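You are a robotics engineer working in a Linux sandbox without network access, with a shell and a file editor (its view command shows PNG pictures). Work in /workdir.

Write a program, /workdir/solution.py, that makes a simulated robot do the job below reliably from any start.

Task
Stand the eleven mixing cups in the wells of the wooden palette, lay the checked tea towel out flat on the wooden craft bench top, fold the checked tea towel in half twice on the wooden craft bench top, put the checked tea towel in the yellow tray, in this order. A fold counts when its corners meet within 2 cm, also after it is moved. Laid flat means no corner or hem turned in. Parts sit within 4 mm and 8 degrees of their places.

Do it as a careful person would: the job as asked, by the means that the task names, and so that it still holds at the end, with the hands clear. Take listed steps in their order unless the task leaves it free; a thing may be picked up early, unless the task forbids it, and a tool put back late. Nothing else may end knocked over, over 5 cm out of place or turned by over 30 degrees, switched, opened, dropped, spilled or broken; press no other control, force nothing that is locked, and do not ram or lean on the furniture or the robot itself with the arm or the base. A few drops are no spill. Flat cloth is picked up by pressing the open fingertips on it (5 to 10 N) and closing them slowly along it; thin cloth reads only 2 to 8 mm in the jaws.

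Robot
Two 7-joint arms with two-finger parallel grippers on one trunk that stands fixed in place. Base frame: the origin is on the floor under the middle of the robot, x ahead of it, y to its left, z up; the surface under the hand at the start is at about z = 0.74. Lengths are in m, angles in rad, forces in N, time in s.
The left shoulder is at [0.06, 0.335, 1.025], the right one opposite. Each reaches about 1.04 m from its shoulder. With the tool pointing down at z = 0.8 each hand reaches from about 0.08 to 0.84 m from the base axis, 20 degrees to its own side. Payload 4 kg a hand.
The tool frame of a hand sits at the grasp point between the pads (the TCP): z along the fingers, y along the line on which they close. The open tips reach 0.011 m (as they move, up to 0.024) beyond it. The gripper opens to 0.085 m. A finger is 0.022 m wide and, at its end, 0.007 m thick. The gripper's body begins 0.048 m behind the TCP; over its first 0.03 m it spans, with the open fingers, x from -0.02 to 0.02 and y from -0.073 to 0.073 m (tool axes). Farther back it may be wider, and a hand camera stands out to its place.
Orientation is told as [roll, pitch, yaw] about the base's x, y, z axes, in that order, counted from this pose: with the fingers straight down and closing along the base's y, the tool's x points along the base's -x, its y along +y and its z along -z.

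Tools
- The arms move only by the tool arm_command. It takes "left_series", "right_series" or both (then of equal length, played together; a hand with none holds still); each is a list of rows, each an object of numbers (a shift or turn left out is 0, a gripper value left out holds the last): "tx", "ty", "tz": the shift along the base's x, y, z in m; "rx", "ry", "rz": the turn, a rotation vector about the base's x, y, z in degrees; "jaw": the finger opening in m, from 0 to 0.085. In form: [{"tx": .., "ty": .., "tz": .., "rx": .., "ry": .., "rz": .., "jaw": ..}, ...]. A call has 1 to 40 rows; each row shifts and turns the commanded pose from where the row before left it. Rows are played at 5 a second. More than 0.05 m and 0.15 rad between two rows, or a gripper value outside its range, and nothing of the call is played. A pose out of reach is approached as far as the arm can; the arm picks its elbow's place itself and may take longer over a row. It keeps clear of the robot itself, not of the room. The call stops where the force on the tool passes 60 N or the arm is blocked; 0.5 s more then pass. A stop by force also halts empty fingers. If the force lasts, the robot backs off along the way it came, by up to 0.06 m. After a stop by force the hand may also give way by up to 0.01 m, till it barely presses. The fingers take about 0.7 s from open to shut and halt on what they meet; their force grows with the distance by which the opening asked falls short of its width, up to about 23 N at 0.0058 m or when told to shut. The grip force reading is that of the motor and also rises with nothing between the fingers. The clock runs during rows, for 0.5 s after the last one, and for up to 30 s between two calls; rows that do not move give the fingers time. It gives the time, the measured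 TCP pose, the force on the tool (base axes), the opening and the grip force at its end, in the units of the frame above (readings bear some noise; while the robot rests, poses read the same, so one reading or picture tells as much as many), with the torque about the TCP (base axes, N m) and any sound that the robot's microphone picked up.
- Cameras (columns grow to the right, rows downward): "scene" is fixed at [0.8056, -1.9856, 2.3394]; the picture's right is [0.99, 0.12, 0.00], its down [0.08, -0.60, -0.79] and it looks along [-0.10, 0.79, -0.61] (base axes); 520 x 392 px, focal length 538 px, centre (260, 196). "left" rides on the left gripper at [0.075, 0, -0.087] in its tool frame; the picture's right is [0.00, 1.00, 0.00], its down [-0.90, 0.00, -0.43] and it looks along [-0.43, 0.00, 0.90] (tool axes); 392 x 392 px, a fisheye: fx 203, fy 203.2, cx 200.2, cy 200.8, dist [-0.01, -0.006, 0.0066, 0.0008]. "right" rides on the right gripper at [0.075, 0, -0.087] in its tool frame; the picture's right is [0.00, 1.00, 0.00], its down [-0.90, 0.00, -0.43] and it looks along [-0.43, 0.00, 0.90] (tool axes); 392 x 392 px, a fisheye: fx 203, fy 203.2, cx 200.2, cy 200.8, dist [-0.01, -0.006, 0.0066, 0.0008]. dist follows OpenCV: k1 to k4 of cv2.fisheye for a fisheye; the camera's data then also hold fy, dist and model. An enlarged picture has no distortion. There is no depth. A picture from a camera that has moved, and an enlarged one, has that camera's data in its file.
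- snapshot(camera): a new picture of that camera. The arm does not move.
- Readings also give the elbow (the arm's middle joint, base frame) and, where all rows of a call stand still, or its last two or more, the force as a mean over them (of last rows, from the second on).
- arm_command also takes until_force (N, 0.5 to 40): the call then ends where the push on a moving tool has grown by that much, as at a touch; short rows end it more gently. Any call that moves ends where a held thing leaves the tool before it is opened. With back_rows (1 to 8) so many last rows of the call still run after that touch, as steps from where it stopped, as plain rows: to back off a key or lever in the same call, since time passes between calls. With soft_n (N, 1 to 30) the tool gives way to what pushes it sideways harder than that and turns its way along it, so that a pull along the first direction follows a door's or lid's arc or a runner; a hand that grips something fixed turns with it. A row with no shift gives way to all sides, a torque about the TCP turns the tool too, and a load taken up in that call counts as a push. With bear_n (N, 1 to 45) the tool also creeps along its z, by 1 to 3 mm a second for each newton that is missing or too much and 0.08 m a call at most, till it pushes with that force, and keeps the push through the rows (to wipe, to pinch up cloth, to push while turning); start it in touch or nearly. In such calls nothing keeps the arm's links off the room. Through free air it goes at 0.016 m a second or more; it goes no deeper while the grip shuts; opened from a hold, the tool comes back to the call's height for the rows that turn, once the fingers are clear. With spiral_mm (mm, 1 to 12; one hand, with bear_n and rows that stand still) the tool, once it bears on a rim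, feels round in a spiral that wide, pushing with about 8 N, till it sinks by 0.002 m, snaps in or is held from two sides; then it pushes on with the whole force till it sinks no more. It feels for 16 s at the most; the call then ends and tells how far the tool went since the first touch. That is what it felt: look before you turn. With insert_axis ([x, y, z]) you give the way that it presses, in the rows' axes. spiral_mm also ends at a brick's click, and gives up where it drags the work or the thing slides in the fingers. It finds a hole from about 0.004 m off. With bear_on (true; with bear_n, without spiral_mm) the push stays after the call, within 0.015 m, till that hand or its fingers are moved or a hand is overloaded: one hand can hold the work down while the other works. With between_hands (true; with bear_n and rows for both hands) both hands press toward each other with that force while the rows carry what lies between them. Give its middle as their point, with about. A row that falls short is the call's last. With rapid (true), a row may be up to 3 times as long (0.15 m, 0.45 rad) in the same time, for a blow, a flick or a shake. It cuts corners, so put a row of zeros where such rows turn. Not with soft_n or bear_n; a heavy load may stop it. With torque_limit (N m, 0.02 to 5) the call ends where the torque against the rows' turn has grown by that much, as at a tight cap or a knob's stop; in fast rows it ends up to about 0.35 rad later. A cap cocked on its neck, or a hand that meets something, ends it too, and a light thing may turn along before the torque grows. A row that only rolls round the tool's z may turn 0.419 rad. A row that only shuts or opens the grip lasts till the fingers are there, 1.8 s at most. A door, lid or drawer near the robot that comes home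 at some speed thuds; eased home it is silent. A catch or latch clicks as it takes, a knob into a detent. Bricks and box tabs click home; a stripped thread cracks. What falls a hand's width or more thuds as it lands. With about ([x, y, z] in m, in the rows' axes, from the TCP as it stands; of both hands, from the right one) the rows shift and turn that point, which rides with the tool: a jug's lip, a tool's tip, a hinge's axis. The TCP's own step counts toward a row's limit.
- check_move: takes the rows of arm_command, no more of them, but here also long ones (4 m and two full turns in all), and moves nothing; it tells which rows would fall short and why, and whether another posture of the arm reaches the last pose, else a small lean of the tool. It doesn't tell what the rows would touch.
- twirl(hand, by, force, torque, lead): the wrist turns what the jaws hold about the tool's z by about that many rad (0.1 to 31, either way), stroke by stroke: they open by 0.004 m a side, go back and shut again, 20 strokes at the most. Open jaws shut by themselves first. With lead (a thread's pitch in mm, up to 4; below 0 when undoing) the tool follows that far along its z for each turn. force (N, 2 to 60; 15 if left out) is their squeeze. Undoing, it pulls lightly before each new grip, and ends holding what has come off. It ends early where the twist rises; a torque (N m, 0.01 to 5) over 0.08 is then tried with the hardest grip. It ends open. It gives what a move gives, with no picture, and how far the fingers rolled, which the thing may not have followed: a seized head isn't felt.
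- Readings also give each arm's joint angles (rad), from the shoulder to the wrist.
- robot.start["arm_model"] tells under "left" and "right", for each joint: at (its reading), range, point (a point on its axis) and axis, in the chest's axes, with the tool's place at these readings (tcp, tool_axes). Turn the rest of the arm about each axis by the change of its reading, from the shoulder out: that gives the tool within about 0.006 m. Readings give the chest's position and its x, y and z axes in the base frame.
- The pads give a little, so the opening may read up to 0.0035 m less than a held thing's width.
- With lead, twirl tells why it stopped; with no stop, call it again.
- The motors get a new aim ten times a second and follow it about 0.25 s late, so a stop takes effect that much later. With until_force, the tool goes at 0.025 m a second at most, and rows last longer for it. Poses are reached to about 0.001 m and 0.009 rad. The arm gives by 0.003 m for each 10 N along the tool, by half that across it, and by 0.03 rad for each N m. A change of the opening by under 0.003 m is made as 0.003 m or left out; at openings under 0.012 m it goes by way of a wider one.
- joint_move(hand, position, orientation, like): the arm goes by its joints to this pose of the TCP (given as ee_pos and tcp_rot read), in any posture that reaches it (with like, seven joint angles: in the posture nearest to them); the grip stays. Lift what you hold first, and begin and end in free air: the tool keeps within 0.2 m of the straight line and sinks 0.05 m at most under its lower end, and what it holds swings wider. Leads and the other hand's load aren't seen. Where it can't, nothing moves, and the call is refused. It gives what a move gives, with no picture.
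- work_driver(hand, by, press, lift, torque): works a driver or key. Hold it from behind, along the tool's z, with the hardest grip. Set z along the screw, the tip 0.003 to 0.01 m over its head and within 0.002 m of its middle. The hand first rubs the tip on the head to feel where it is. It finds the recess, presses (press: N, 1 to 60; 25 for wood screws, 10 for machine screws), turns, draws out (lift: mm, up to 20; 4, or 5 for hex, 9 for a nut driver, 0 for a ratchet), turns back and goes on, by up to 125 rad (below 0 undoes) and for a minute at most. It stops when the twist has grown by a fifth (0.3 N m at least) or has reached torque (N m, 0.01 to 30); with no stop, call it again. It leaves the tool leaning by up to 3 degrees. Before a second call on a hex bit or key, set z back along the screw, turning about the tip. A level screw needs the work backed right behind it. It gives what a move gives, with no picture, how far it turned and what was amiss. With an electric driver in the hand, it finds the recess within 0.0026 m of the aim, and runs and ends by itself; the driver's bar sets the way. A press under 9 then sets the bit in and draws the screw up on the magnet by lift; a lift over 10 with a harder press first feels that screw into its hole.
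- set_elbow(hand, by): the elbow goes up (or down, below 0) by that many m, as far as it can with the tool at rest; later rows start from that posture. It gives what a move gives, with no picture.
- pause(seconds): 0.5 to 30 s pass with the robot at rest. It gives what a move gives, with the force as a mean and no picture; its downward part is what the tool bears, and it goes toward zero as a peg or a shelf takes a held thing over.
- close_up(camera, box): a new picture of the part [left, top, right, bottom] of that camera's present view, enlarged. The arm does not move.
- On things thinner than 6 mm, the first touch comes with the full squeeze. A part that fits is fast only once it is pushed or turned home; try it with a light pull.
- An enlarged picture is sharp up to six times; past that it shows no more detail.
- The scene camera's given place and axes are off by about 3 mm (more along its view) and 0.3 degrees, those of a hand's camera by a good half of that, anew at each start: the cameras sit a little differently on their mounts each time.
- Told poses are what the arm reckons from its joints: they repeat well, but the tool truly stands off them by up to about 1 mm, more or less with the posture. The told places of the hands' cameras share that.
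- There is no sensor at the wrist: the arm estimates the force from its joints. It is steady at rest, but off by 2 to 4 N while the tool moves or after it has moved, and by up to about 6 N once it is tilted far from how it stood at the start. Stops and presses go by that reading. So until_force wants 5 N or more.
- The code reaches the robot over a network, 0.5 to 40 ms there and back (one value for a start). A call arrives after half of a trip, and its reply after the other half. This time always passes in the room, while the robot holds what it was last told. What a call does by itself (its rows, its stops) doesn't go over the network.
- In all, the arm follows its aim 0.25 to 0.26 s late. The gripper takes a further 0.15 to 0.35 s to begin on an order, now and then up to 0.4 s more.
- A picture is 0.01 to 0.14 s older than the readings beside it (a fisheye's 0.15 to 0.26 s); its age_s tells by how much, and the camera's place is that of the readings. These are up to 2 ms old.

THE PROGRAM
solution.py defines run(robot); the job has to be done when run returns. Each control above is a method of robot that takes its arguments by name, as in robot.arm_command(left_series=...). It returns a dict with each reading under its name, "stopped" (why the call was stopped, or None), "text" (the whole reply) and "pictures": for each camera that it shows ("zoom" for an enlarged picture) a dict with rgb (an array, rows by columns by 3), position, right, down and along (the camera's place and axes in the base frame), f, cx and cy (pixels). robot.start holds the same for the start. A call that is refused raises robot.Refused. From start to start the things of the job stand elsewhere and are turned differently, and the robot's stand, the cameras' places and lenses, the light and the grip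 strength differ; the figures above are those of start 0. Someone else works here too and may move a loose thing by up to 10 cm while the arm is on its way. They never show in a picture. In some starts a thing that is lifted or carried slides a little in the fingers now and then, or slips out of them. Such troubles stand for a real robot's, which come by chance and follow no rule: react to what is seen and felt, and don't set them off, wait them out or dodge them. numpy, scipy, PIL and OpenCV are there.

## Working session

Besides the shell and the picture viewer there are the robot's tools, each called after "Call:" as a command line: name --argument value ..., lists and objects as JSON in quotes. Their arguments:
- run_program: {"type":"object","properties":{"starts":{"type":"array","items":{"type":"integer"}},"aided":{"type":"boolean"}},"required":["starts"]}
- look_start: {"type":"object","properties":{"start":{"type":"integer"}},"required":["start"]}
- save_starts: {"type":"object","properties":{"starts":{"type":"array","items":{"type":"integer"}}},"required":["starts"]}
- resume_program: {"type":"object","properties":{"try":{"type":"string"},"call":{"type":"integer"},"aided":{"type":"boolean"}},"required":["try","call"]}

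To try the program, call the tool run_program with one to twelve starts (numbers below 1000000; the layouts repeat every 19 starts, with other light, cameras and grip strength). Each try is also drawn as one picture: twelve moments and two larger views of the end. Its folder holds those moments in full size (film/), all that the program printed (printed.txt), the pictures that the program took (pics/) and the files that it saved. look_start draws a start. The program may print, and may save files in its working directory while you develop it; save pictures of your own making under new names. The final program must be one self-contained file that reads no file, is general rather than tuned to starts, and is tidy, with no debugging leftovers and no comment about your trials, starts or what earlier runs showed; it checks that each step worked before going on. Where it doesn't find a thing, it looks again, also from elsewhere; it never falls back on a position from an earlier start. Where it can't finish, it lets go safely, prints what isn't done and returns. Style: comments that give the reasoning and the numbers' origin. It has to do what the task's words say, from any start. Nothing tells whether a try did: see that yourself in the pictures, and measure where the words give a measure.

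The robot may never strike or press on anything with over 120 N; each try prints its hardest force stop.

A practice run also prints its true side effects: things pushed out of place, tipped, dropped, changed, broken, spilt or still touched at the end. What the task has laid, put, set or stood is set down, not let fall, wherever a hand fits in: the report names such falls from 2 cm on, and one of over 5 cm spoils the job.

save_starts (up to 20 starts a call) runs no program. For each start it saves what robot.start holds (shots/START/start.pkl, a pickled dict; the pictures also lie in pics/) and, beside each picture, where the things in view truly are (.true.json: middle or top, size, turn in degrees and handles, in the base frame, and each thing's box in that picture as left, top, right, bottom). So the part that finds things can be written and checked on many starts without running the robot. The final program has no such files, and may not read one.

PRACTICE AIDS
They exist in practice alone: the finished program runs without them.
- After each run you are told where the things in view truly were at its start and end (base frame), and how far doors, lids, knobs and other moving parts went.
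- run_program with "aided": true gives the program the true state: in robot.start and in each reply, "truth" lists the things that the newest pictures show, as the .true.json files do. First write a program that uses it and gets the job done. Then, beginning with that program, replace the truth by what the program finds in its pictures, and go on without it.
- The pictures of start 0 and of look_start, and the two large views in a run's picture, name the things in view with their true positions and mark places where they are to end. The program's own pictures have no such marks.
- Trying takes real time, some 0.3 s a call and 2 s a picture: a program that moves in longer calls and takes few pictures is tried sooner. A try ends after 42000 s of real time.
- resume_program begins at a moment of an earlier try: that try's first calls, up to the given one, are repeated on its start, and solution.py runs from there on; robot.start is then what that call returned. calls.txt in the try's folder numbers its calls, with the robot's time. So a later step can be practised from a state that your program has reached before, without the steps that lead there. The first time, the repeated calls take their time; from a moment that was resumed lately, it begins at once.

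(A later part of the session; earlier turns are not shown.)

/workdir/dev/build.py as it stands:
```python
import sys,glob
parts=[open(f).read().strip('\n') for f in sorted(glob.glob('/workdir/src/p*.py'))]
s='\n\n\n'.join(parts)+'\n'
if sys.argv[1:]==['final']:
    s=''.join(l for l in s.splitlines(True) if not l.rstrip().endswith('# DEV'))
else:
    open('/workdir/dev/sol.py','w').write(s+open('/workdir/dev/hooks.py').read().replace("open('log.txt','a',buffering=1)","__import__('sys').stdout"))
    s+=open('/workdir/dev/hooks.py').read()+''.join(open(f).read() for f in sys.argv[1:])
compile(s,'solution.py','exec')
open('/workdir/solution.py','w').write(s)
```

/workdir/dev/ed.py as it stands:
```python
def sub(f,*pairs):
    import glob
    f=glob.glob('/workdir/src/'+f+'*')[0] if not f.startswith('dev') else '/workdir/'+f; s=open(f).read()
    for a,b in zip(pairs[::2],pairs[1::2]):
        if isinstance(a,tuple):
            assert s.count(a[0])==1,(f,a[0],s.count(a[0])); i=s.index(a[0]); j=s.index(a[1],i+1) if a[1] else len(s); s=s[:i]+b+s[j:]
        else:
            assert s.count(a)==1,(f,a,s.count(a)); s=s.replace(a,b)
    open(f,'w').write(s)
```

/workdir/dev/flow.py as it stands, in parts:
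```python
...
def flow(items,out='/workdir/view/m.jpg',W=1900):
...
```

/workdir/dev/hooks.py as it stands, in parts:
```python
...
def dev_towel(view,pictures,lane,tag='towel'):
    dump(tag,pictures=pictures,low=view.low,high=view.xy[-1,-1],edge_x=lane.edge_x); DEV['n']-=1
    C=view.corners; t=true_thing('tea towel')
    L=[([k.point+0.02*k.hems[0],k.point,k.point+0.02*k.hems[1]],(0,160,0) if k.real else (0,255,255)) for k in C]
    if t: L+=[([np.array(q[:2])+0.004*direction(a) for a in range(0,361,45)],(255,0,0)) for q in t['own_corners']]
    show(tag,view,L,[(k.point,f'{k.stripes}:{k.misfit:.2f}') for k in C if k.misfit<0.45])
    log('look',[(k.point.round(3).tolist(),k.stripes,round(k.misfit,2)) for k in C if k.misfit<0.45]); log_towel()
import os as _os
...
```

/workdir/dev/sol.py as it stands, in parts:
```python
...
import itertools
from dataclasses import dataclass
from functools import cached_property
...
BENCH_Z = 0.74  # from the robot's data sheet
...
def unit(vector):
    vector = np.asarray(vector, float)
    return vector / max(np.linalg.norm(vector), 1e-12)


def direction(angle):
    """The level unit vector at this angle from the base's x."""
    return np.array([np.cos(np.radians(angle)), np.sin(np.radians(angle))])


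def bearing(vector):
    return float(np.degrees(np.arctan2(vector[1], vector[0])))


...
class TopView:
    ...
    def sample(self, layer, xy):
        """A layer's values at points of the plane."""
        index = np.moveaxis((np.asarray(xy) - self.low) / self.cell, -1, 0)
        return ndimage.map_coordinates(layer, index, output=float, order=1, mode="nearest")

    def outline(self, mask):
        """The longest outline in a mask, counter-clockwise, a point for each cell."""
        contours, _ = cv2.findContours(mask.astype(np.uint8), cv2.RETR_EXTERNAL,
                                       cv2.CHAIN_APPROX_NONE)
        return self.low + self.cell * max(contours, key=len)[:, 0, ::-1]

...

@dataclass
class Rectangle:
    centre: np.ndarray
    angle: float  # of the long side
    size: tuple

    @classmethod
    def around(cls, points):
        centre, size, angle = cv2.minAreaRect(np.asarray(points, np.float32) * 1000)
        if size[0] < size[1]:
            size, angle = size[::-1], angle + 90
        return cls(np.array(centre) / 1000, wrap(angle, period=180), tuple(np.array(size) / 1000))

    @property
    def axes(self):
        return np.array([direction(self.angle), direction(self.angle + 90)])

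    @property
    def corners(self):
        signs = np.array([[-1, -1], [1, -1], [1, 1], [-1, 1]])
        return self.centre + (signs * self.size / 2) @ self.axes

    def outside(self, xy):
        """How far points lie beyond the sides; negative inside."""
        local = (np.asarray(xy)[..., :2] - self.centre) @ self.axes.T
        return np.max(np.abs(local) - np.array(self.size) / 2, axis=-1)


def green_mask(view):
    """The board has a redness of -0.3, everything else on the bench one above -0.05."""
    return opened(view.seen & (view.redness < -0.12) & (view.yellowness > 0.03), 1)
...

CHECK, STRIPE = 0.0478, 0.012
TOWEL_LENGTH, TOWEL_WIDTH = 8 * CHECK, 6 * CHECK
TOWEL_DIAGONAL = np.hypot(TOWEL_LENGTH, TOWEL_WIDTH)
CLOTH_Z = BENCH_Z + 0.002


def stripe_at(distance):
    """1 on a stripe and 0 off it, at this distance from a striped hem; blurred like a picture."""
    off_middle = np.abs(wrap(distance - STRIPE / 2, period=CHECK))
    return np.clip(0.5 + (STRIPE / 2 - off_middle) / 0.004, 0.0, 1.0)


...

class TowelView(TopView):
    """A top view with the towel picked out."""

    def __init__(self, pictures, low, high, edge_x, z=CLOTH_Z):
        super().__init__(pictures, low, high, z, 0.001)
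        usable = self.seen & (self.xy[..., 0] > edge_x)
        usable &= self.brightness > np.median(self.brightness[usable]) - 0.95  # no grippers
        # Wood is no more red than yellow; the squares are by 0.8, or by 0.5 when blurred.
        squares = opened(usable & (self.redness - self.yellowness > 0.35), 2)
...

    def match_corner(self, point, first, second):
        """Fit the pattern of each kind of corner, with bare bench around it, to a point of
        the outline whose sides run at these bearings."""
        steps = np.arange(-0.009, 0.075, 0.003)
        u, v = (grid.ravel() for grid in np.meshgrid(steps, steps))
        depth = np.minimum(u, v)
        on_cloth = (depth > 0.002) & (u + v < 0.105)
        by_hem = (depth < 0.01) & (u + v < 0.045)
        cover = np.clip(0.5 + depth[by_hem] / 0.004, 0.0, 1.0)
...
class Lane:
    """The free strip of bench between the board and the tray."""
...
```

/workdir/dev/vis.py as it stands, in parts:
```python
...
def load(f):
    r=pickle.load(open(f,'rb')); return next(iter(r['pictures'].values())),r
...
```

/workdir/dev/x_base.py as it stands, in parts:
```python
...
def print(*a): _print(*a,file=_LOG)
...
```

View /workdir/view/m.jpg

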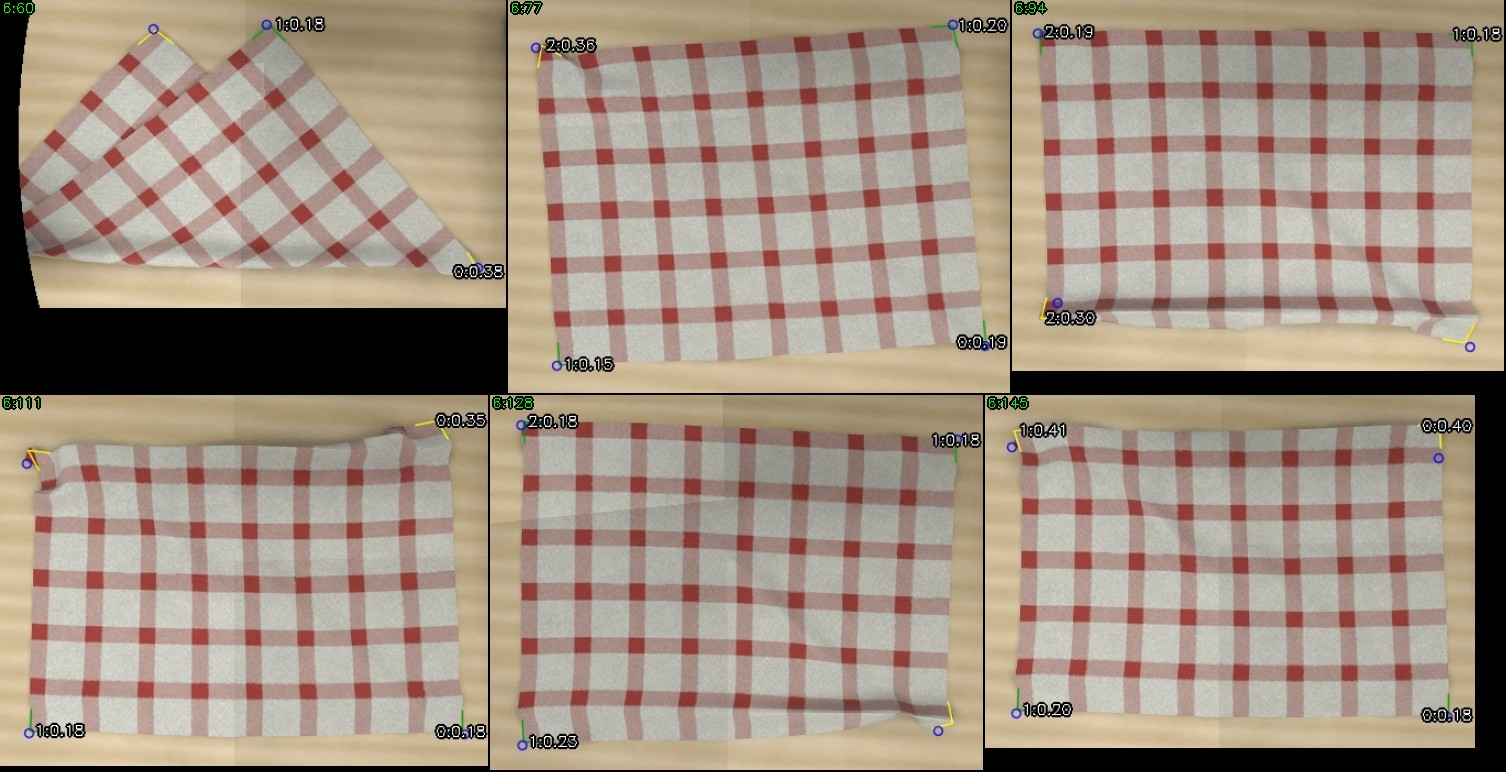

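```bash
cd /workdir && for s in 1 8 13 18; do echo "--- $s"; grep -v -e 'green board' -e 'yellow tray' -e 'before stretch' -e ' look ' -e 'as much as was asked' runs/008_start$s/log.txt | sed 's/array//g; s/  */ /g' | grep -v '^\S* \S* \S* TRUE \[' | cut -c1-150; done; python3 dev/flow.py 0.6 runs/008_start1/v*towel*.jpg / runs/008_start8/v*towel*.jpg / runs/008_start13/v*towel*.jpg / runs/008_start18/v*towel*.jpg
```

```text
--- 1
[29 37s 137r] == unravel
[34 48s 234r] pinched [('right', ([ 0.7726, -0.2031]), 0.0025, ([1.2, 0.3, 9.5]), 0.7667)]
[35 50s 265r] lifted [0.0025]
[36 55s 352r] TRUE hang [[0.693, 0.041, 0.996], [0.767, 0.03, 0.813], [0.677, 0.096, 0.912], [0.745, 0.112, 1.24]] 0.13 1.26
[47 69s 632r] pinched [('left', ([ 0.6453, -0.1231]), 0.0068, ([0.8, 1.2, 8. ]), 0.7663)]
[48 71s 665r] lifted [0.0037]
[50 77s 785r] stretched 0.3681 [-0.8 -2.8 0.6] [-2.3 2.5 1.8]
[60 88s 900r] == unravel
[65 99s 951r] pinched [('right', ([ 0.4734, -0.115 ]), 0.0019, ([-3.7, 2. , 9.6]), 0.7655)]
[66 100s 961r] lifted [0.0019]
[67 104s 998r] TRUE hang [[0.741, 0.068, 1.239], [0.754, 0.075, 0.868], [0.719, 0.137, 0.77], [0.785, 0.039, 0.993]] 0.11 1.245
[78 119s 1186r] pinched [('left', ([ 0.6373, -0.0082]), 0.0019, ([0. , 0.9, 8.8]), 0.7662)]
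[79 120s 1210r] lifted [0.0015]
[81 128s 1305r] stretched 0.4508 [ 1.2 -2.7 1.3] [-1.2 5.1 1.9]
[95 145s 1515r] pinched [('right', ([ 0.5296, -0.044 ]), 0.0015, ([-4.5, 2.9, 10.4]), 0.7657)]
[96 146s 1530r] lifted [0.0015]
[98 153s 1624r] stretched 0.3306 [-0.8 -1.7 0.3] [-1.6 1.9 -0.5]
[108 166s 1737r] END OutOfTime()
--- 8
[31 38s 142r] == unravel
[36 51s 245r] pinched [('right', ([ 0.7463, -0.2983]), 0.0067, ([ 3.4, -1.4, 8.1]), 0.7666)]
[37 52s 261r] lifted [0.0067]
[38 56s 324r] TRUE hang [[0.79, 0.003, 0.979], [0.78, 0.131, 0.858], [0.701, 0.102, 0.964], [0.763, 0.067, 1.217]] 0.13 1.26
[49 70s 551r] pinched [('left', ([ 0.6325, -0.1251]), 0.0076, ([ 2.8, -0.3, 9.3]), 0.7679)]
[50 72s 580r] lifted [0.002]
[52 79s 720r] stretched 0.436 [ 0.2 -2.4 -0.4] [ 0.4 3.8 -0.2]
[66 97s 931r] pinched [('right', ([ 0.4632, -0.1715]), 0.0025, ([-1. , 2.3, 8.3]), 0.7657)]
[67 98s 943r] lifted [0.002]
[69 104s 1012r] stretched 0.3655 [-0.3 -1.4 1. ] [ 2.4 2.1 -1.5]
[79 117s 1156r] == unravel
[84 127s 1225r] pinched [('left', ([0.4401, 0.0589]), 0.0031, ([1.7, 2.1, 7.4]), 0.7653)]
[85 128s 1239r] lifted [0.0031]
[86 132s 1295r] TRUE hang [[0.738, -0.268, 0.967], [0.765, -0.195, 1.232], [0.706, -0.243, 1.104], [0.78, -0.194, 0.929]] 0.11 1.277
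[97 148s 1497r] pinched [('right', ([0.5856, 0.0018]), 0.0025, ([ 0.7, -1.3, 8.7]), 0.7657)]
[98 149s 1512r] lifted [0.0025]
[100 157s 1630r] stretched 0.3921 [ 0.5 -3. 1.1] [2.6 1.9 0.9]
[114 175s 1854r] pinched [('left', ([ 0.5301, -0.0138]), 0.0073, ([-1.5, -2. , 8.6]), 0.7661)]
[115 176s 1870r] !! arm_command stopped in row 2 (left hand): the held thing left the tool; the commanded pose is now the measured one
[115 176s 1870r] TROUBLE stopped in row 2 (left hand): the held thing left the tool; the commanded pose is now the measured one
[127 188s 1926r] END OutOfTime()
--- 13
[29 39s 140r] == unravel
[34 51s 228r] pinched [('right', ([ 0.5997, -0.1866]), 0.0032, ([ 2.4, -3.1, 9.8]), 0.7656)]
[35 52s 245r] lifted [0.0032]
[36 55s 306r] TRUE hang [[0.782, 0.067, 0.992], [0.813, 0.171, 0.831], [0.751, 0.105, 0.939], [0.735, 0.098, 1.256]] 0.16 1.266
[47 70s 580r] pinched [('left', ([ 0.5973, -0.1293]), 0.0023, ([ 0. , -1.1, 10. ]), 0.7658)]
[48 71s 603r] lifted [0.0023]
[50 79s 738r] stretched 0.4058 [ 0.5 -4.5 0.3] [-0.3 4.1 -0.4]
[64 96s 951r] pinched [('right', ([ 0.4554, -0.0929]), 0.0023, ([-2. , 2.3, 9.7]), 0.7659)]
[65 96s 964r] lifted [0.0023]
[67 102s 1066r] stretched 0.3337 [0.3 1. 0.8] [0.9 0.7 0. ]
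[67 102s 1066r] TROUBLE the right hand holds no cloth
[79 115s 1123r] == unravel
[84 126s 1195r] pinched [('left', ([0.8049, 0.1985]), 0.0071, ([-1.3, 1.3, 9.3]), 0.7697)]
[85 127s 1214r] lifted [0.0027]
[86 131s 1265r] TRUE hang [[0.82, -0.183, 0.935], [0.737, -0.135, 1.236], [0.749, -0.18, 1.105], [0.873, -0.192, 0.924]] 0.15 1.271
[97 146s 1440r] pinched [('right', ([0.5741, 0.0733]), 0.0115, ([2.5, 0.8, 8.1]), 0.7665)]
[98 147s 1452r] lifted [0.0115]
[100 156s 1552r] stretched 0.4352 [ 0. -3.2 1.4] [ 1.2 3.7 -0.6]
[114 173s 1704r] pinched [('left', ([0.5211, 0.0572]), 0.0, ([-3.1, -0.2, 8.7]), 0.7666)]
[115 174s 1712r] !! arm_command stopped in row 2 (left hand): the held thing left the tool; the commanded pose is now the measured one
[115 174s 1712r] TROUBLE stopped in row 2 (left hand): the held thing left the tool; the commanded pose is now the measured one
[127 187s 1760r] END OutOfTime()
--- 18
[27 35s 130r] == unravel
[32 51s 357r] pinched [('right', ([ 0.571 , -0.0853]), 0.0079, ([-2.2, -1. , 9.3]), 0.7662)]
[33 52s 380r] lifted [0.0029]
[34 56s 444r] TRUE hang [[0.751, 0.208, 1.026], [0.781, 0.24, 0.873], [0.762, 0.14, 0.951], [0.775, 0.134, 1.238]] 0.15 1.26
[45 70s 715r] pinched [('left', ([0.5313, 0.0264]), 0.0019, ([ 2.8, 0.7, 10. ]), 0.7656)]
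[46 71s 729r] lifted [0.0019]
[48 78s 820r] stretched 0.4287 [ 1.2 -3.1 -2.1] [-3.3 5.4 -0.5]
[62 94s 987r] pinched [('right', ([ 0.4657, -0.03 ]), 0.0024, ([-5.7, 3.9, 9.7]), 0.7658)]
[63 95s 997r] lifted [0.0019]
[65 100s 1074r] stretched 0.3251 [ 1.9 -2.8 -0.8] [-2.5 2.3 0.8]
[76 110s 1205r] == by hem
[79 118s 1255r] pinched [('left', ([ 0.65 , -0.1143]), 0.0005, ([ 0.4, -3.9, 8.7]), 0.7658), ('right', ([ 0.3923, -0.1199]), 0.0019, ([ 0.7, 0.3, 10. 
[80 120s 1266r] !! arm_command stopped in row 2 (left hand): the held thing left the tool; the commanded pose is now the measured one
[80 120s 1266r] TROUBLE stopped in row 2 (left hand): the held thing left the tool; the commanded pose is now the measured one
[92 131s 1336r] == by hem
[95 140s 1386r] pinched [('left', ([ 0.3878, -0.115 ]), 0.0024, ([ 1. , -4.9, 9.2]), 0.7656), ('right', ([ 0.6405, -0.1221]), 0.0024, ([-3.8, 0.9, 9.6
[96 142s 1405r] lifted [0.0024, 0.0024]
[98 149s 1474r] stretched 0.263 [ 0.6 -2. -2. ] [-3. 3. 1.4]
[109 161s 1556r] == by hem
[112 171s 1606r] pinched [('left', ([0.7551, 0.1429]), 0.0024, ([ 3.5, -1.6, 8.5]), 0.7662), ('right', ([ 0.7537, -0.1168]), 0.0019, ([0.6, 3.6, 9.5])
[113 172s 1618r] lifted [0.0019, 0.0019]
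[115 177s 1661r] stretched 0.266 [-0.8 -1.6 0.9] [-2.8 1.4 -1. ]
[125 189s 1749r] END OutOfTime()
(884, 1507, 3)
```

View /workdir/view/m.jpg

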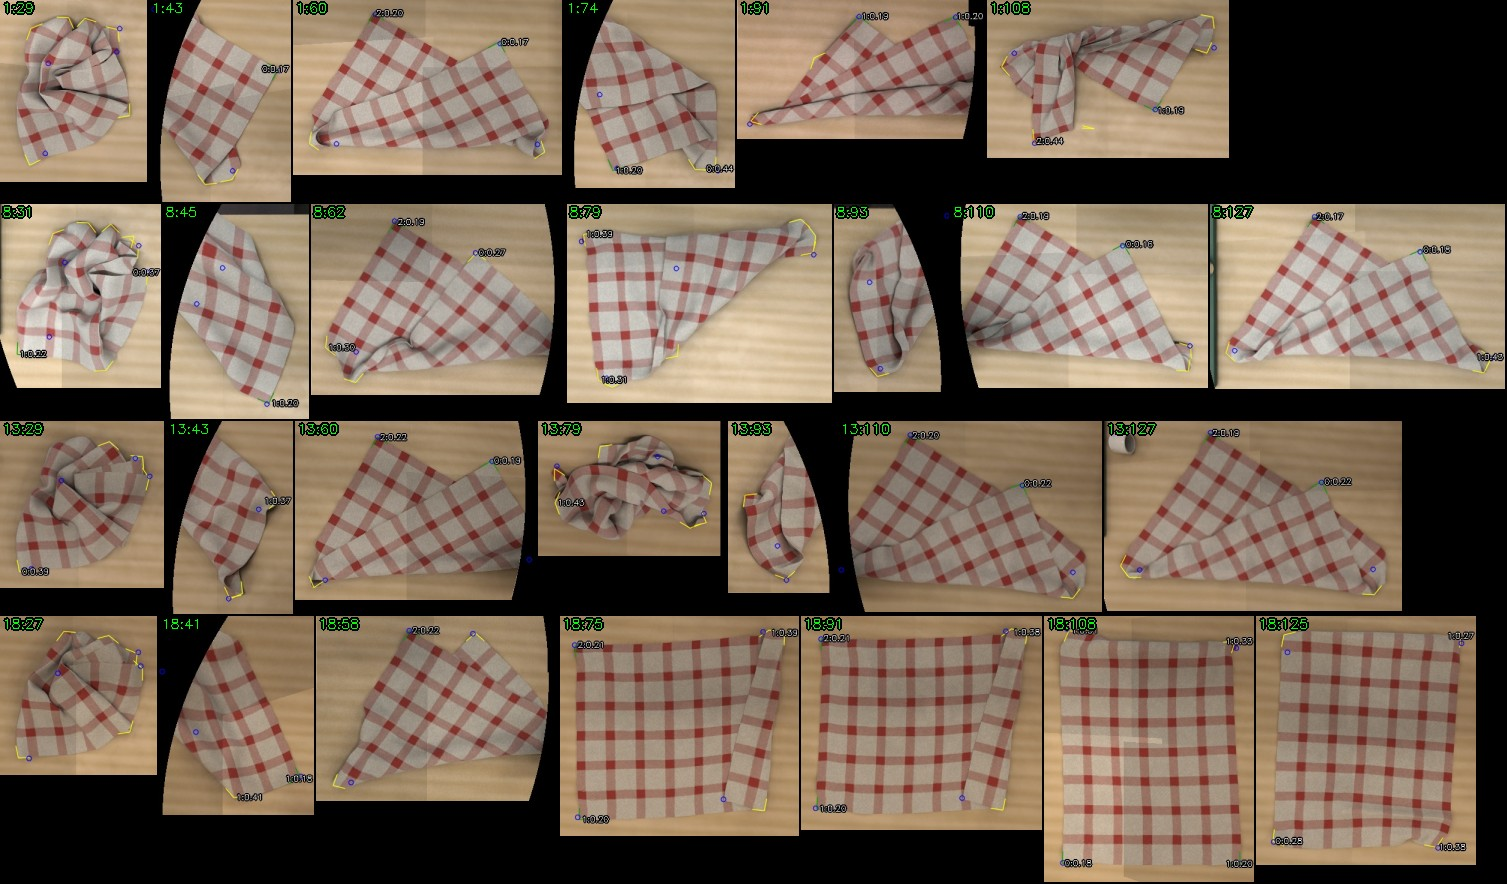

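```bash
cd /workdir && python3 - <<'E'
import glob,json,pickle,numpy as np
for s in range(19):
    for f in glob.glob(f'shots/{s}/**/*.true.json',recursive=True):
        T=json.load(open(f)); T=T if isinstance(T,list) else T.get('things',T)
        t=[x for x in T if 'tea towel' in x['name']]
        if t: print(s,{k:v for k,v in t[0].items() if k not in('box','own_corners','name')} if s<2 else {k:v for k,v in t[0].items() if 'size' in k or 'flat' in k}); break
E
grep TRUE runs/008_start18/log.txt | tail -9 | cut -c1-160; grep ' look ' runs/008_start18/log.txt | tail -4 | cut -c1-200; cat dev/mock.py | head -70
```

```text
0 {'centre': [0.595, -0.036, 0.759], 'corners': [[0.511, -0.081, 0.767], [0.696, -0.16, 0.751], [0.704, 0.014, 0.756], [0.531, 0.058, 0.755]], 'top_z': 0.802, 'lies_open': 0.3}
1 {'centre': [0.646, -0.134, 0.757], 'corners': [[0.564, -0.06, 0.741], [0.562, -0.194, 0.767], [0.786, -0.203, 0.754], [0.71, -0.04, 0.741]], 'top_z': 0.791, 'lies_open': 0.29}
2 {}
3 {}
4 {}
5 {}
6 {}
7 {}
8 {}
9 {}
10 {}
11 {}
12 {}
13 {}
14 {}
15 {}
16 {}
17 {}
18 {}
[65 100s 1074r]   TRUE  [[0.826, -0.163, 1.115], [0.84, 0.188, 1.123], [0.907, 0.116, 0.899], [0.829, -0.156, 0.858]] 0.12 1.136
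[75 110s 1204r]   TRUE  [[0.377, -0.146, 0.741], [0.355, 0.168, 0.759], [0.634, 0.102, 0.748], [0.664, -0.141, 0.741]] 0.83 0.762
[91 131s 1334r]   TRUE  [[0.373, -0.14, 0.741], [0.36, 0.168, 0.759], [0.638, 0.095, 0.747], [0.655, -0.149, 0.741]] 0.81 0.762
[96 142s 1405r]   TRUE  [[0.367, -0.1, 0.763], [0.36, 0.168, 0.759], [0.638, 0.095, 0.747], [0.651, -0.119, 0.753]] 0.76 0.775
[98 149s 1474r]   TRUE  [[0.829, 0.162, 1.112], [0.809, 0.154, 0.759], [0.798, -0.139, 0.766], [0.819, -0.123, 1.103]] 0.09 1.127
[108 161s 1553r]   TRUE  [[0.418, 0.155, 0.741], [0.777, 0.162, 0.743], [0.776, -0.134, 0.741], [0.386, -0.127, 0.741]] 0.94 0.754
[113 172s 1618r]   TRUE  [[0.444, 0.169, 0.741], [0.755, 0.15, 0.756], [0.738, -0.138, 0.762], [0.398, -0.113, 0.741]] 0.86 0.774
[115 177s 1661r]   TRUE  [[0.275, 0.19, 0.775], [0.297, 0.152, 1.111], [0.284, -0.135, 1.114], [0.271, -0.1, 0.749]] 0.09 1.13
[125 189s 1749r]   TRUE  [[0.318, 0.185, 0.741], [0.659, 0.146, 0.741], [0.649, -0.128, 0.741], [0.333, -0.105, 0.742]] 0.9 0.757
[75 110s 1204r] look [([0.668, -0.138], 1, 0.2), ([0.377, -0.145], 2, 0.21), ([0.357, 0.204], 1, 0.39)]
[91 131s 1334r] look [([0.656, -0.147], 1, 0.2), ([0.372, -0.14], 2, 0.21), ([0.362, 0.203], 1, 0.38)]
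[108 161s 1553r] look [([0.777, -0.135], 0, 0.18), ([0.778, 0.161], 1, 0.2), ([0.389, -0.124], 1, 0.31), ([0.407, 0.153], 1, 0.33)]
[125 189s 1749r] look [([0.306, 0.184], 1, 0.27), ([0.648, -0.129], 0, 0.28), ([0.658, 0.143], 1, 0.38)]
# smoke test: python3 dev/mock.py START [flat|heap]  (runs /workdir/solution.py on a crude kinematic mock)
import sys,os,pickle,numpy as np,cv2,shutil
from scipy.spatial.transform import Rotation as Rot
sys.path[:0]=['/workdir','/workdir/dev']; import kin,json
S=int(sys.argv[1]); MODE=sys.argv[2] if len(sys.argv)>2 else 'heap'
d=f'/tmp/mock_start{S}'; shutil.rmtree(d,ignore_errors=True); os.makedirs(d); os.chdir(d)
import solution as so
T=kin.layout(S%19); B=np.array(T['cup board']['centre'][:2]); R0=np.diag([-1.,1,-1])
class Robot:
    class Refused(Exception): pass
    def __init__(s):
        s.start=pickle.load(open(f'/workdir/shots/{S%19}/start.pkl','rb')); s.t=0; s.lays=0
        s.p={h:np.array(s.start[h+'_ee_pos']) for h in so.HANDS}; s.R={h:R0.copy() for h in so.HANDS}; s.w={h:0.085 for h in so.HANDS}; s.held={h:None for h in so.HANDS}
        s.tray=so.Rectangle(np.array(T['towel tray']['top'][:2]),T['towel tray']['yaw']+90,(0.27,0.22))
        s.cups=[dict(t,centre=np.array(t['centre'])) for t in json.load(open(f'/workdir/shots/{S%19}/pics/000_scene.true.json'))['things'] if 'mixing' in t['name']]
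        s.stage=dict(heap=0,flat=3)[MODE]
    def towel(s):
        m=np.array([max(B[0]-0.16,0.38)+0.1434,B[1]+0.39]); L,W=0.3824,0.2868
        return [so.Rectangle(m,40,(0.16,0.13)),so.Rectangle(m,40,(0.25,0.2)),so.Rectangle(m,0,(L,W)),so.Rectangle(m,92,(L,W)),so.Rectangle(m-[W/4,0],92,(L,W/2)),so.Rectangle(m-[W/4,L/4],92,(L/2,W/2)),so.Rectangle(s.tray.centre,s.tray.angle,(L/2,W/2))][min(s.stage,6)]
    def truth(s): return [dict(c,centre=c['centre'].tolist()) for c in s.cups]+[dict(name='wooden palette',centre=[B[0]+0.09,B[1],0.758],yaw=-90)]
    def read(s):
        r=dict(t=s.t,stopped=None,text='',pictures={})
        for h in so.HANDS: r.update({h+'_ee_pos':s.p[h].tolist(),h+'_tcp_rot':Rot.from_matrix(s.R[h]@R0.T).as_euler('xyz').tolist(),h+'_gripper_width':s.w[h],h+'_wrist_force':[0,0,0]})
        return r
    def pause(s,seconds): assert 0.5<=seconds<=30; s.t+=seconds; return s.read()
    def check_move(s,**k): json.dumps(k); return dict(stopped=None)
    def joint_move(s,hand,position,orientation,like=None): s.p[hand]=np.array(position); s.R[hand]=Rot.from_euler('xyz',orientation).as_matrix()@R0; s.t+=7; return s.read()
    def arm_command(s,**k):
        json.dumps(k); m=3 if k.get('rapid') else 1; n={len(v) for q,v in k.items() if 'series' in q}; assert len(n)==1 and 1<=max(n)<=40; s.t+=0.5+0.2*max(n); rel=False
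        for h in so.HANDS:
            for r in k.get(h+'_series',[]):
                dp=np.array([r.get(q,0) for q in('tx','ty','tz')]); dr=np.radians([r.get(q,0) for q in('rx','ry','rz')])
                assert np.linalg.norm(dp)<=0.05*m and np.linalg.norm(dr)<=0.15*m,r
                s.p[h]=s.p[h]+dp; s.R[h]=Rot.from_rotvec(dr).as_matrix()@s.R[h]; g=s.p[h]+s.R[h][:,2]*0.016
                if s.held[h]=='tray': s.tray.centre=s.tray.centre+dp[:2]
                elif isinstance(s.held[h],dict): s.held[h]['centre']=g-[0,0,0.005]
                if 'jaw' in r:
                    assert 0<=r['jaw']<=0.085
                    c=min(s.cups,key=lambda c:np.linalg.norm(c['centre']-g))
                    if s.held[h] is None:
                        s.w[h]=r['jaw']
                        if r['jaw']<0.033 and np.linalg.norm(c['centre']-g)<0.012: s.held[h]=c; s.w[h]=0.033
                        elif r['jaw']<0.002 and g[2]<0.77: s.held[h]='tray' if abs(s.tray.outside(g))<0.01 else 'cloth'; s.w[h]=0.003
                    elif r['jaw']>s.w[h]:
                        if isinstance(s.held[h],dict): s.held[h]['tilt']=0
                        rel|=s.held[h]=='cloth'; s.held[h]=None; s.w[h]=r['jaw']
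        s.stage+=rel
        return s.read()
    def render(s,h,xy,**cam):
        A=s.R[h]@np.array([[0,1,0],[-0.903,0,-0.43],[-0.43,0,0.903]]).T; e=s.p[h]+s.R[h]@[0.075,0,-0.087]; D=xy@A.T
        at=lambda z: e[:2]+D[...,:2]*((z-e[2])/np.minimum(D[...,2],-1e-6))[...,None]
        im=np.zeros(D.shape)+[70,68,75]; P=at(0.74); im[(P[...,0]>B[0]-0.21)&(P[...,1]<B[1]+1.02)]=[200,175,132]
        im[so.Rectangle(B,0,(0.35,0.27)).outside(at(0.751))<0]=[70,100,82]; im[s.tray.outside(at(0.764))<0]=[200,160,30]
        tw=s.towel(); P=at(0.742); U=(P-tw.corners[0])@tw.axes.T; m=tw.outside(P)<0; im[m]=np.array([[185,180,170],[175,144,136],[140,60,57]])[((U%0.0478)<0.012).sum(-1)][m]
        pal=so.Rectangle(B+[0.09,0],90,(0.21,0.148)); P=at(0.765); im[pal.outside(P)<0]=[215,165,105]
        for w in so.well_centres(pal): im[np.linalg.norm(P-w,axis=-1)<0.017]=[160,120,75]
        for c in s.cups:
            if c['centre'][2]+0.03<e[2]: r=np.linalg.norm(at(c['centre'][2]+0.013)-c['centre'][:2],axis=-1); im[r<0.017]=[205,200,192]; im[r<0.0147]=[140,136,130]
        im=cv2.GaussianBlur(im,(0,0),0.7)+np.random.normal(0,1,im.shape)
        return dict(cam,rgb=np.uint8(im),position=e,right=A[:,0],down=A[:,1],along=A[:,2])
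    def snapshot(s,camera):
        u,v=np.meshgrid((np.arange(392)-200)/203,(np.arange(392)-200)/203); r=np.hypot(u,v)+1e-9
        return dict(stopped=None,truth=s.truth(),pictures={camera:s.render(camera,np.dstack([u/r*np.sin(r),v/r*np.sin(r),np.cos(r)]),f=203,fy=203,cx=200,cy=200,dist=[0,0,0,0],model='fisheye')})
    def close_up(s,camera,box):
        camera=camera.replace('scene','left'); json.dumps(box); q=(np.array([[box[i],box[j]] for i in(0,2) for j in(1,3)])-200)/203; r=np.linalg.norm(q,axis=1)[:,None]; q=q/r*np.tan(np.minimum(r,1.2))
        f=392/np.ptp(q,axis=0).max(); cx,cy=196-f*(q.max(0)+q.min(0))/2; u,v=np.meshgrid((np.arange(392)-cx)/f,(np.arange(392)-cy)/f)
        return dict(stopped=None,truth=s.truth(),pictures={'zoom':s.render(camera,np.dstack([u,v,u*0+1]),f=f,cx=cx,cy=cy)})
r=Robot(); so.run(r); print('mock time',r.t); os.system(f'cut -c1-170 log.txt | tail -n {os.environ.get("N",25)}')
```

```bash
cd /workdir
python3 - <<'E'
import sys; sys.path.insert(0,'dev')
from ed import sub
sub('p6','CHECK, STRIPE = 0.0478, 0.012','CHECK, STRIPE = 0.0485, 0.012',
'CLOTH_Z = BENCH_Z + 0.002\n','''CLOTH_Z = BENCH_Z + 0.002
FLAT_MISFIT = 0.26  # flat cloth fits the pattern to 0.15 to 0.23, curled cloth to 0.3 or worse
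''',
('@dataclass\nclass Corner','class TowelView'),'''@dataclass
class Corner:
    """A point that juts out of the towel's outline."""
    point: np.ndarray
    hems: np.ndarray  # unit vectors along its two sides
    stripes: tuple    # for each, 1 if it sets out across a stripe, and -1 if across white
    misfit: float     # how unlike a real, flat corner it looks

    @property
    def real(self):
        return self.misfit < FLAT_MISFIT

    @property
    def inward(self):
        return unit(self.hems.sum(axis=0))

    def facing(self, point):
        """The same corner, with that hem first which leads towards a point."""
        order = 1 if (self.hems[0] - self.hems[1]) @ (point - self.point) > 0 else -1
        return Corner(self.point, self.hems[::order], self.stripes[::order], self.misfit)


@dataclass
class Hem:
    """A stretch of hem that lies flat on the bare bench."""
    ends: tuple  # as corners that face each other
    length: float


''',
('    def match_corner',None),'''    def match_pattern(self, guess, u, v, depth, phase=0.0):
        """Fit a patch of the pattern, with bare bench beside it, near a guess. Its points
        lie u and v along the guess's hems, and `depth` inside the cloth's edge."""
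        on_cloth, by_hem = depth > 0.002, (depth < 0.01) & (u + v < 0.045)
        cover = np.clip(0.5 + depth[by_hem] / 0.004, 0.0, 1.0)
        pattern = stripe_at(guess.stripes[0] * (u + phase)) + stripe_at(guess.stripes[1] * v)

        def placed(fit):
            hems = direction([bearing(hem) for hem in guess.hems] + fit[2:4]).T
            return guess.point + fit[:2], hems

        def misfits(fit):
            point, hems = placed(fit)
            xy = point + (np.stack([u, v], axis=1) * (1 + fit[4:])) @ hems
            return np.concatenate([
                (self.sample(self.stripes, xy) - pattern)[on_cloth] / np.sqrt(on_cloth.sum()),
                (self.sample(self.cover, xy[by_hem]) - cover) / np.sqrt(2 * by_hem.sum()),
                # Cloth shears and wrinkles a little, but hardly stretches.
                [0.4 * hems[0] @ hems[1], *fit[4:]]])

        best = least_squares(misfits, np.zeros(6), x_scale=[0.002, 0.002, 4, 4, 0.05, 0.05],
                             max_nfev=20, ftol=1e-3)
        return Corner(*placed(best.x), guess.stripes, float(np.linalg.norm(best.fun)))

    def match_corner(self, point, first, second):
        """The kind of corner that best fits a point of the outline whose sides run at these
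        bearings."""
        u, v = np.mgrid[-0.009:0.075:0.003, -0.009:0.075:0.003]
        u, v = u[u + v < 0.105], v[u + v < 0.105]
        square = direction((first + second) / 2 + np.array([-45, 45])).T
        corner = min((self.match_pattern(Corner(point, square, stripes, 0), u, v, np.minimum(u, v))
                      for stripes in itertools.product((1, -1), repeat=2)),
                     key=lambda match: match.misfit)
        if not corner.real:
            corner.point, corner.hems = point, direction([first, second]).T
        return corner

    def follow_hem(self, corner):
        """Follow a real corner's first hem, half a check at a time, as far as the pattern fits."""
        u, v = (grid.ravel() for grid in np.mgrid[-0.058:-0.003:0.003, -0.009:0.055:0.003])
        length, stride = 1.5 * CHECK, CHECK / 2
        end = replace(corner, point=corner.point + length * corner.hems[0])
        while length < TOWEL_LENGTH - stride / 2:
            guess = replace(end, point=end.point + stride * end.hems[0])
            match = self.match_pattern(guess, u, v, v, length + stride)
            if not match.real or np.linalg.norm(match.point - guess.point) > 0.008:
                break
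            end, length = match, length + stride
        return Hem((corner, replace(end, hems=end.hems * [[-1], [1]])), length)

    @cached_property
    def hems(self):
        return [self.follow_hem(corner.facing(corner.point + hem))
                for corner in self.corners if corner.real for hem in corner.hems]
''')
sub('p0','from dataclasses import dataclass','from dataclasses import dataclass, replace')
sub('dev/hooks.py',"    if t: L+=","    L+=[([e.point+0.006*e.hems[1] for e in h.ends],(255,128,0)) for h in view.hems]\n    if t: L+=",
"f'{k.stripes}:{k.misfit:.2f}'","f'{k.stripes.count(1)}:{k.misfit:.2f}'","k.stripes,round(k.misfit,2)) for k in C if k.misfit<0.45]);","k.stripes.count(1),round(k.misfit,2)) for k in C if k.misfit<0.45],'hems',[round(h.length/CHECK,1) for h in view.hems]);")
E
cat > dev/t_corner.py <<'E'
import sys,glob,pickle,time,os; sys.path.insert(0,'/workdir/dev')
import sol,cv2,numpy as np
from sol import *
from flow import flow
items=[]
def show(tag,view,lines=(),texts=()):
    im=view.rgb[...,::-1].copy(); px=lambda p: np.round((np.asarray(p)[...,:2]-view.low)[...,::-1]/view.cell).astype(np.int32)
    for pts,col in lines: cv2.polylines(im,[px(pts)],False,col,2,cv2.LINE_AA)
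    im=cv2.resize(im,None,fx=K,fy=K,interpolation=cv2.INTER_AREA)
    for p,s in list(texts)+[(view.low+[0.012/K,0],tag)]:
        for col,th in(((0,0,0),3),((255,255,255),1)): cv2.putText(im,s,tuple(int(v) for v in np.minimum(px(p)*K+2,[im.shape[1]-7*len(s),im.shape[0]-3])),0,0.38,col,th)
    items.append(im)
sol.show=show; sol.log=lambda *a:None; K=float(sys.argv[1])
for f in sys.argv[2:]:
    d=pickle.load(open(f,'rb')); DEV['truth']=d['truth']; t=time.time()
    v=TowelView(d['pictures'],d['low'],d['high'],d['edge_x']); sol.dump=lambda *a,**k:None
    sol.dev_towel(v,None,Lane(0,0,0),f.split('start')[1].replace('/d',':')[:6])
print('last took',time.time()-t); flow(items)
E
python3 dev/build.py dev/y2.py && python3 dev/t_corner.py 0.6 runs/008_start{1,6,8,13,18}/d*_towel.pkl
```

```text
last took 0.46865081787109375
(1197, 1882, 3)
```

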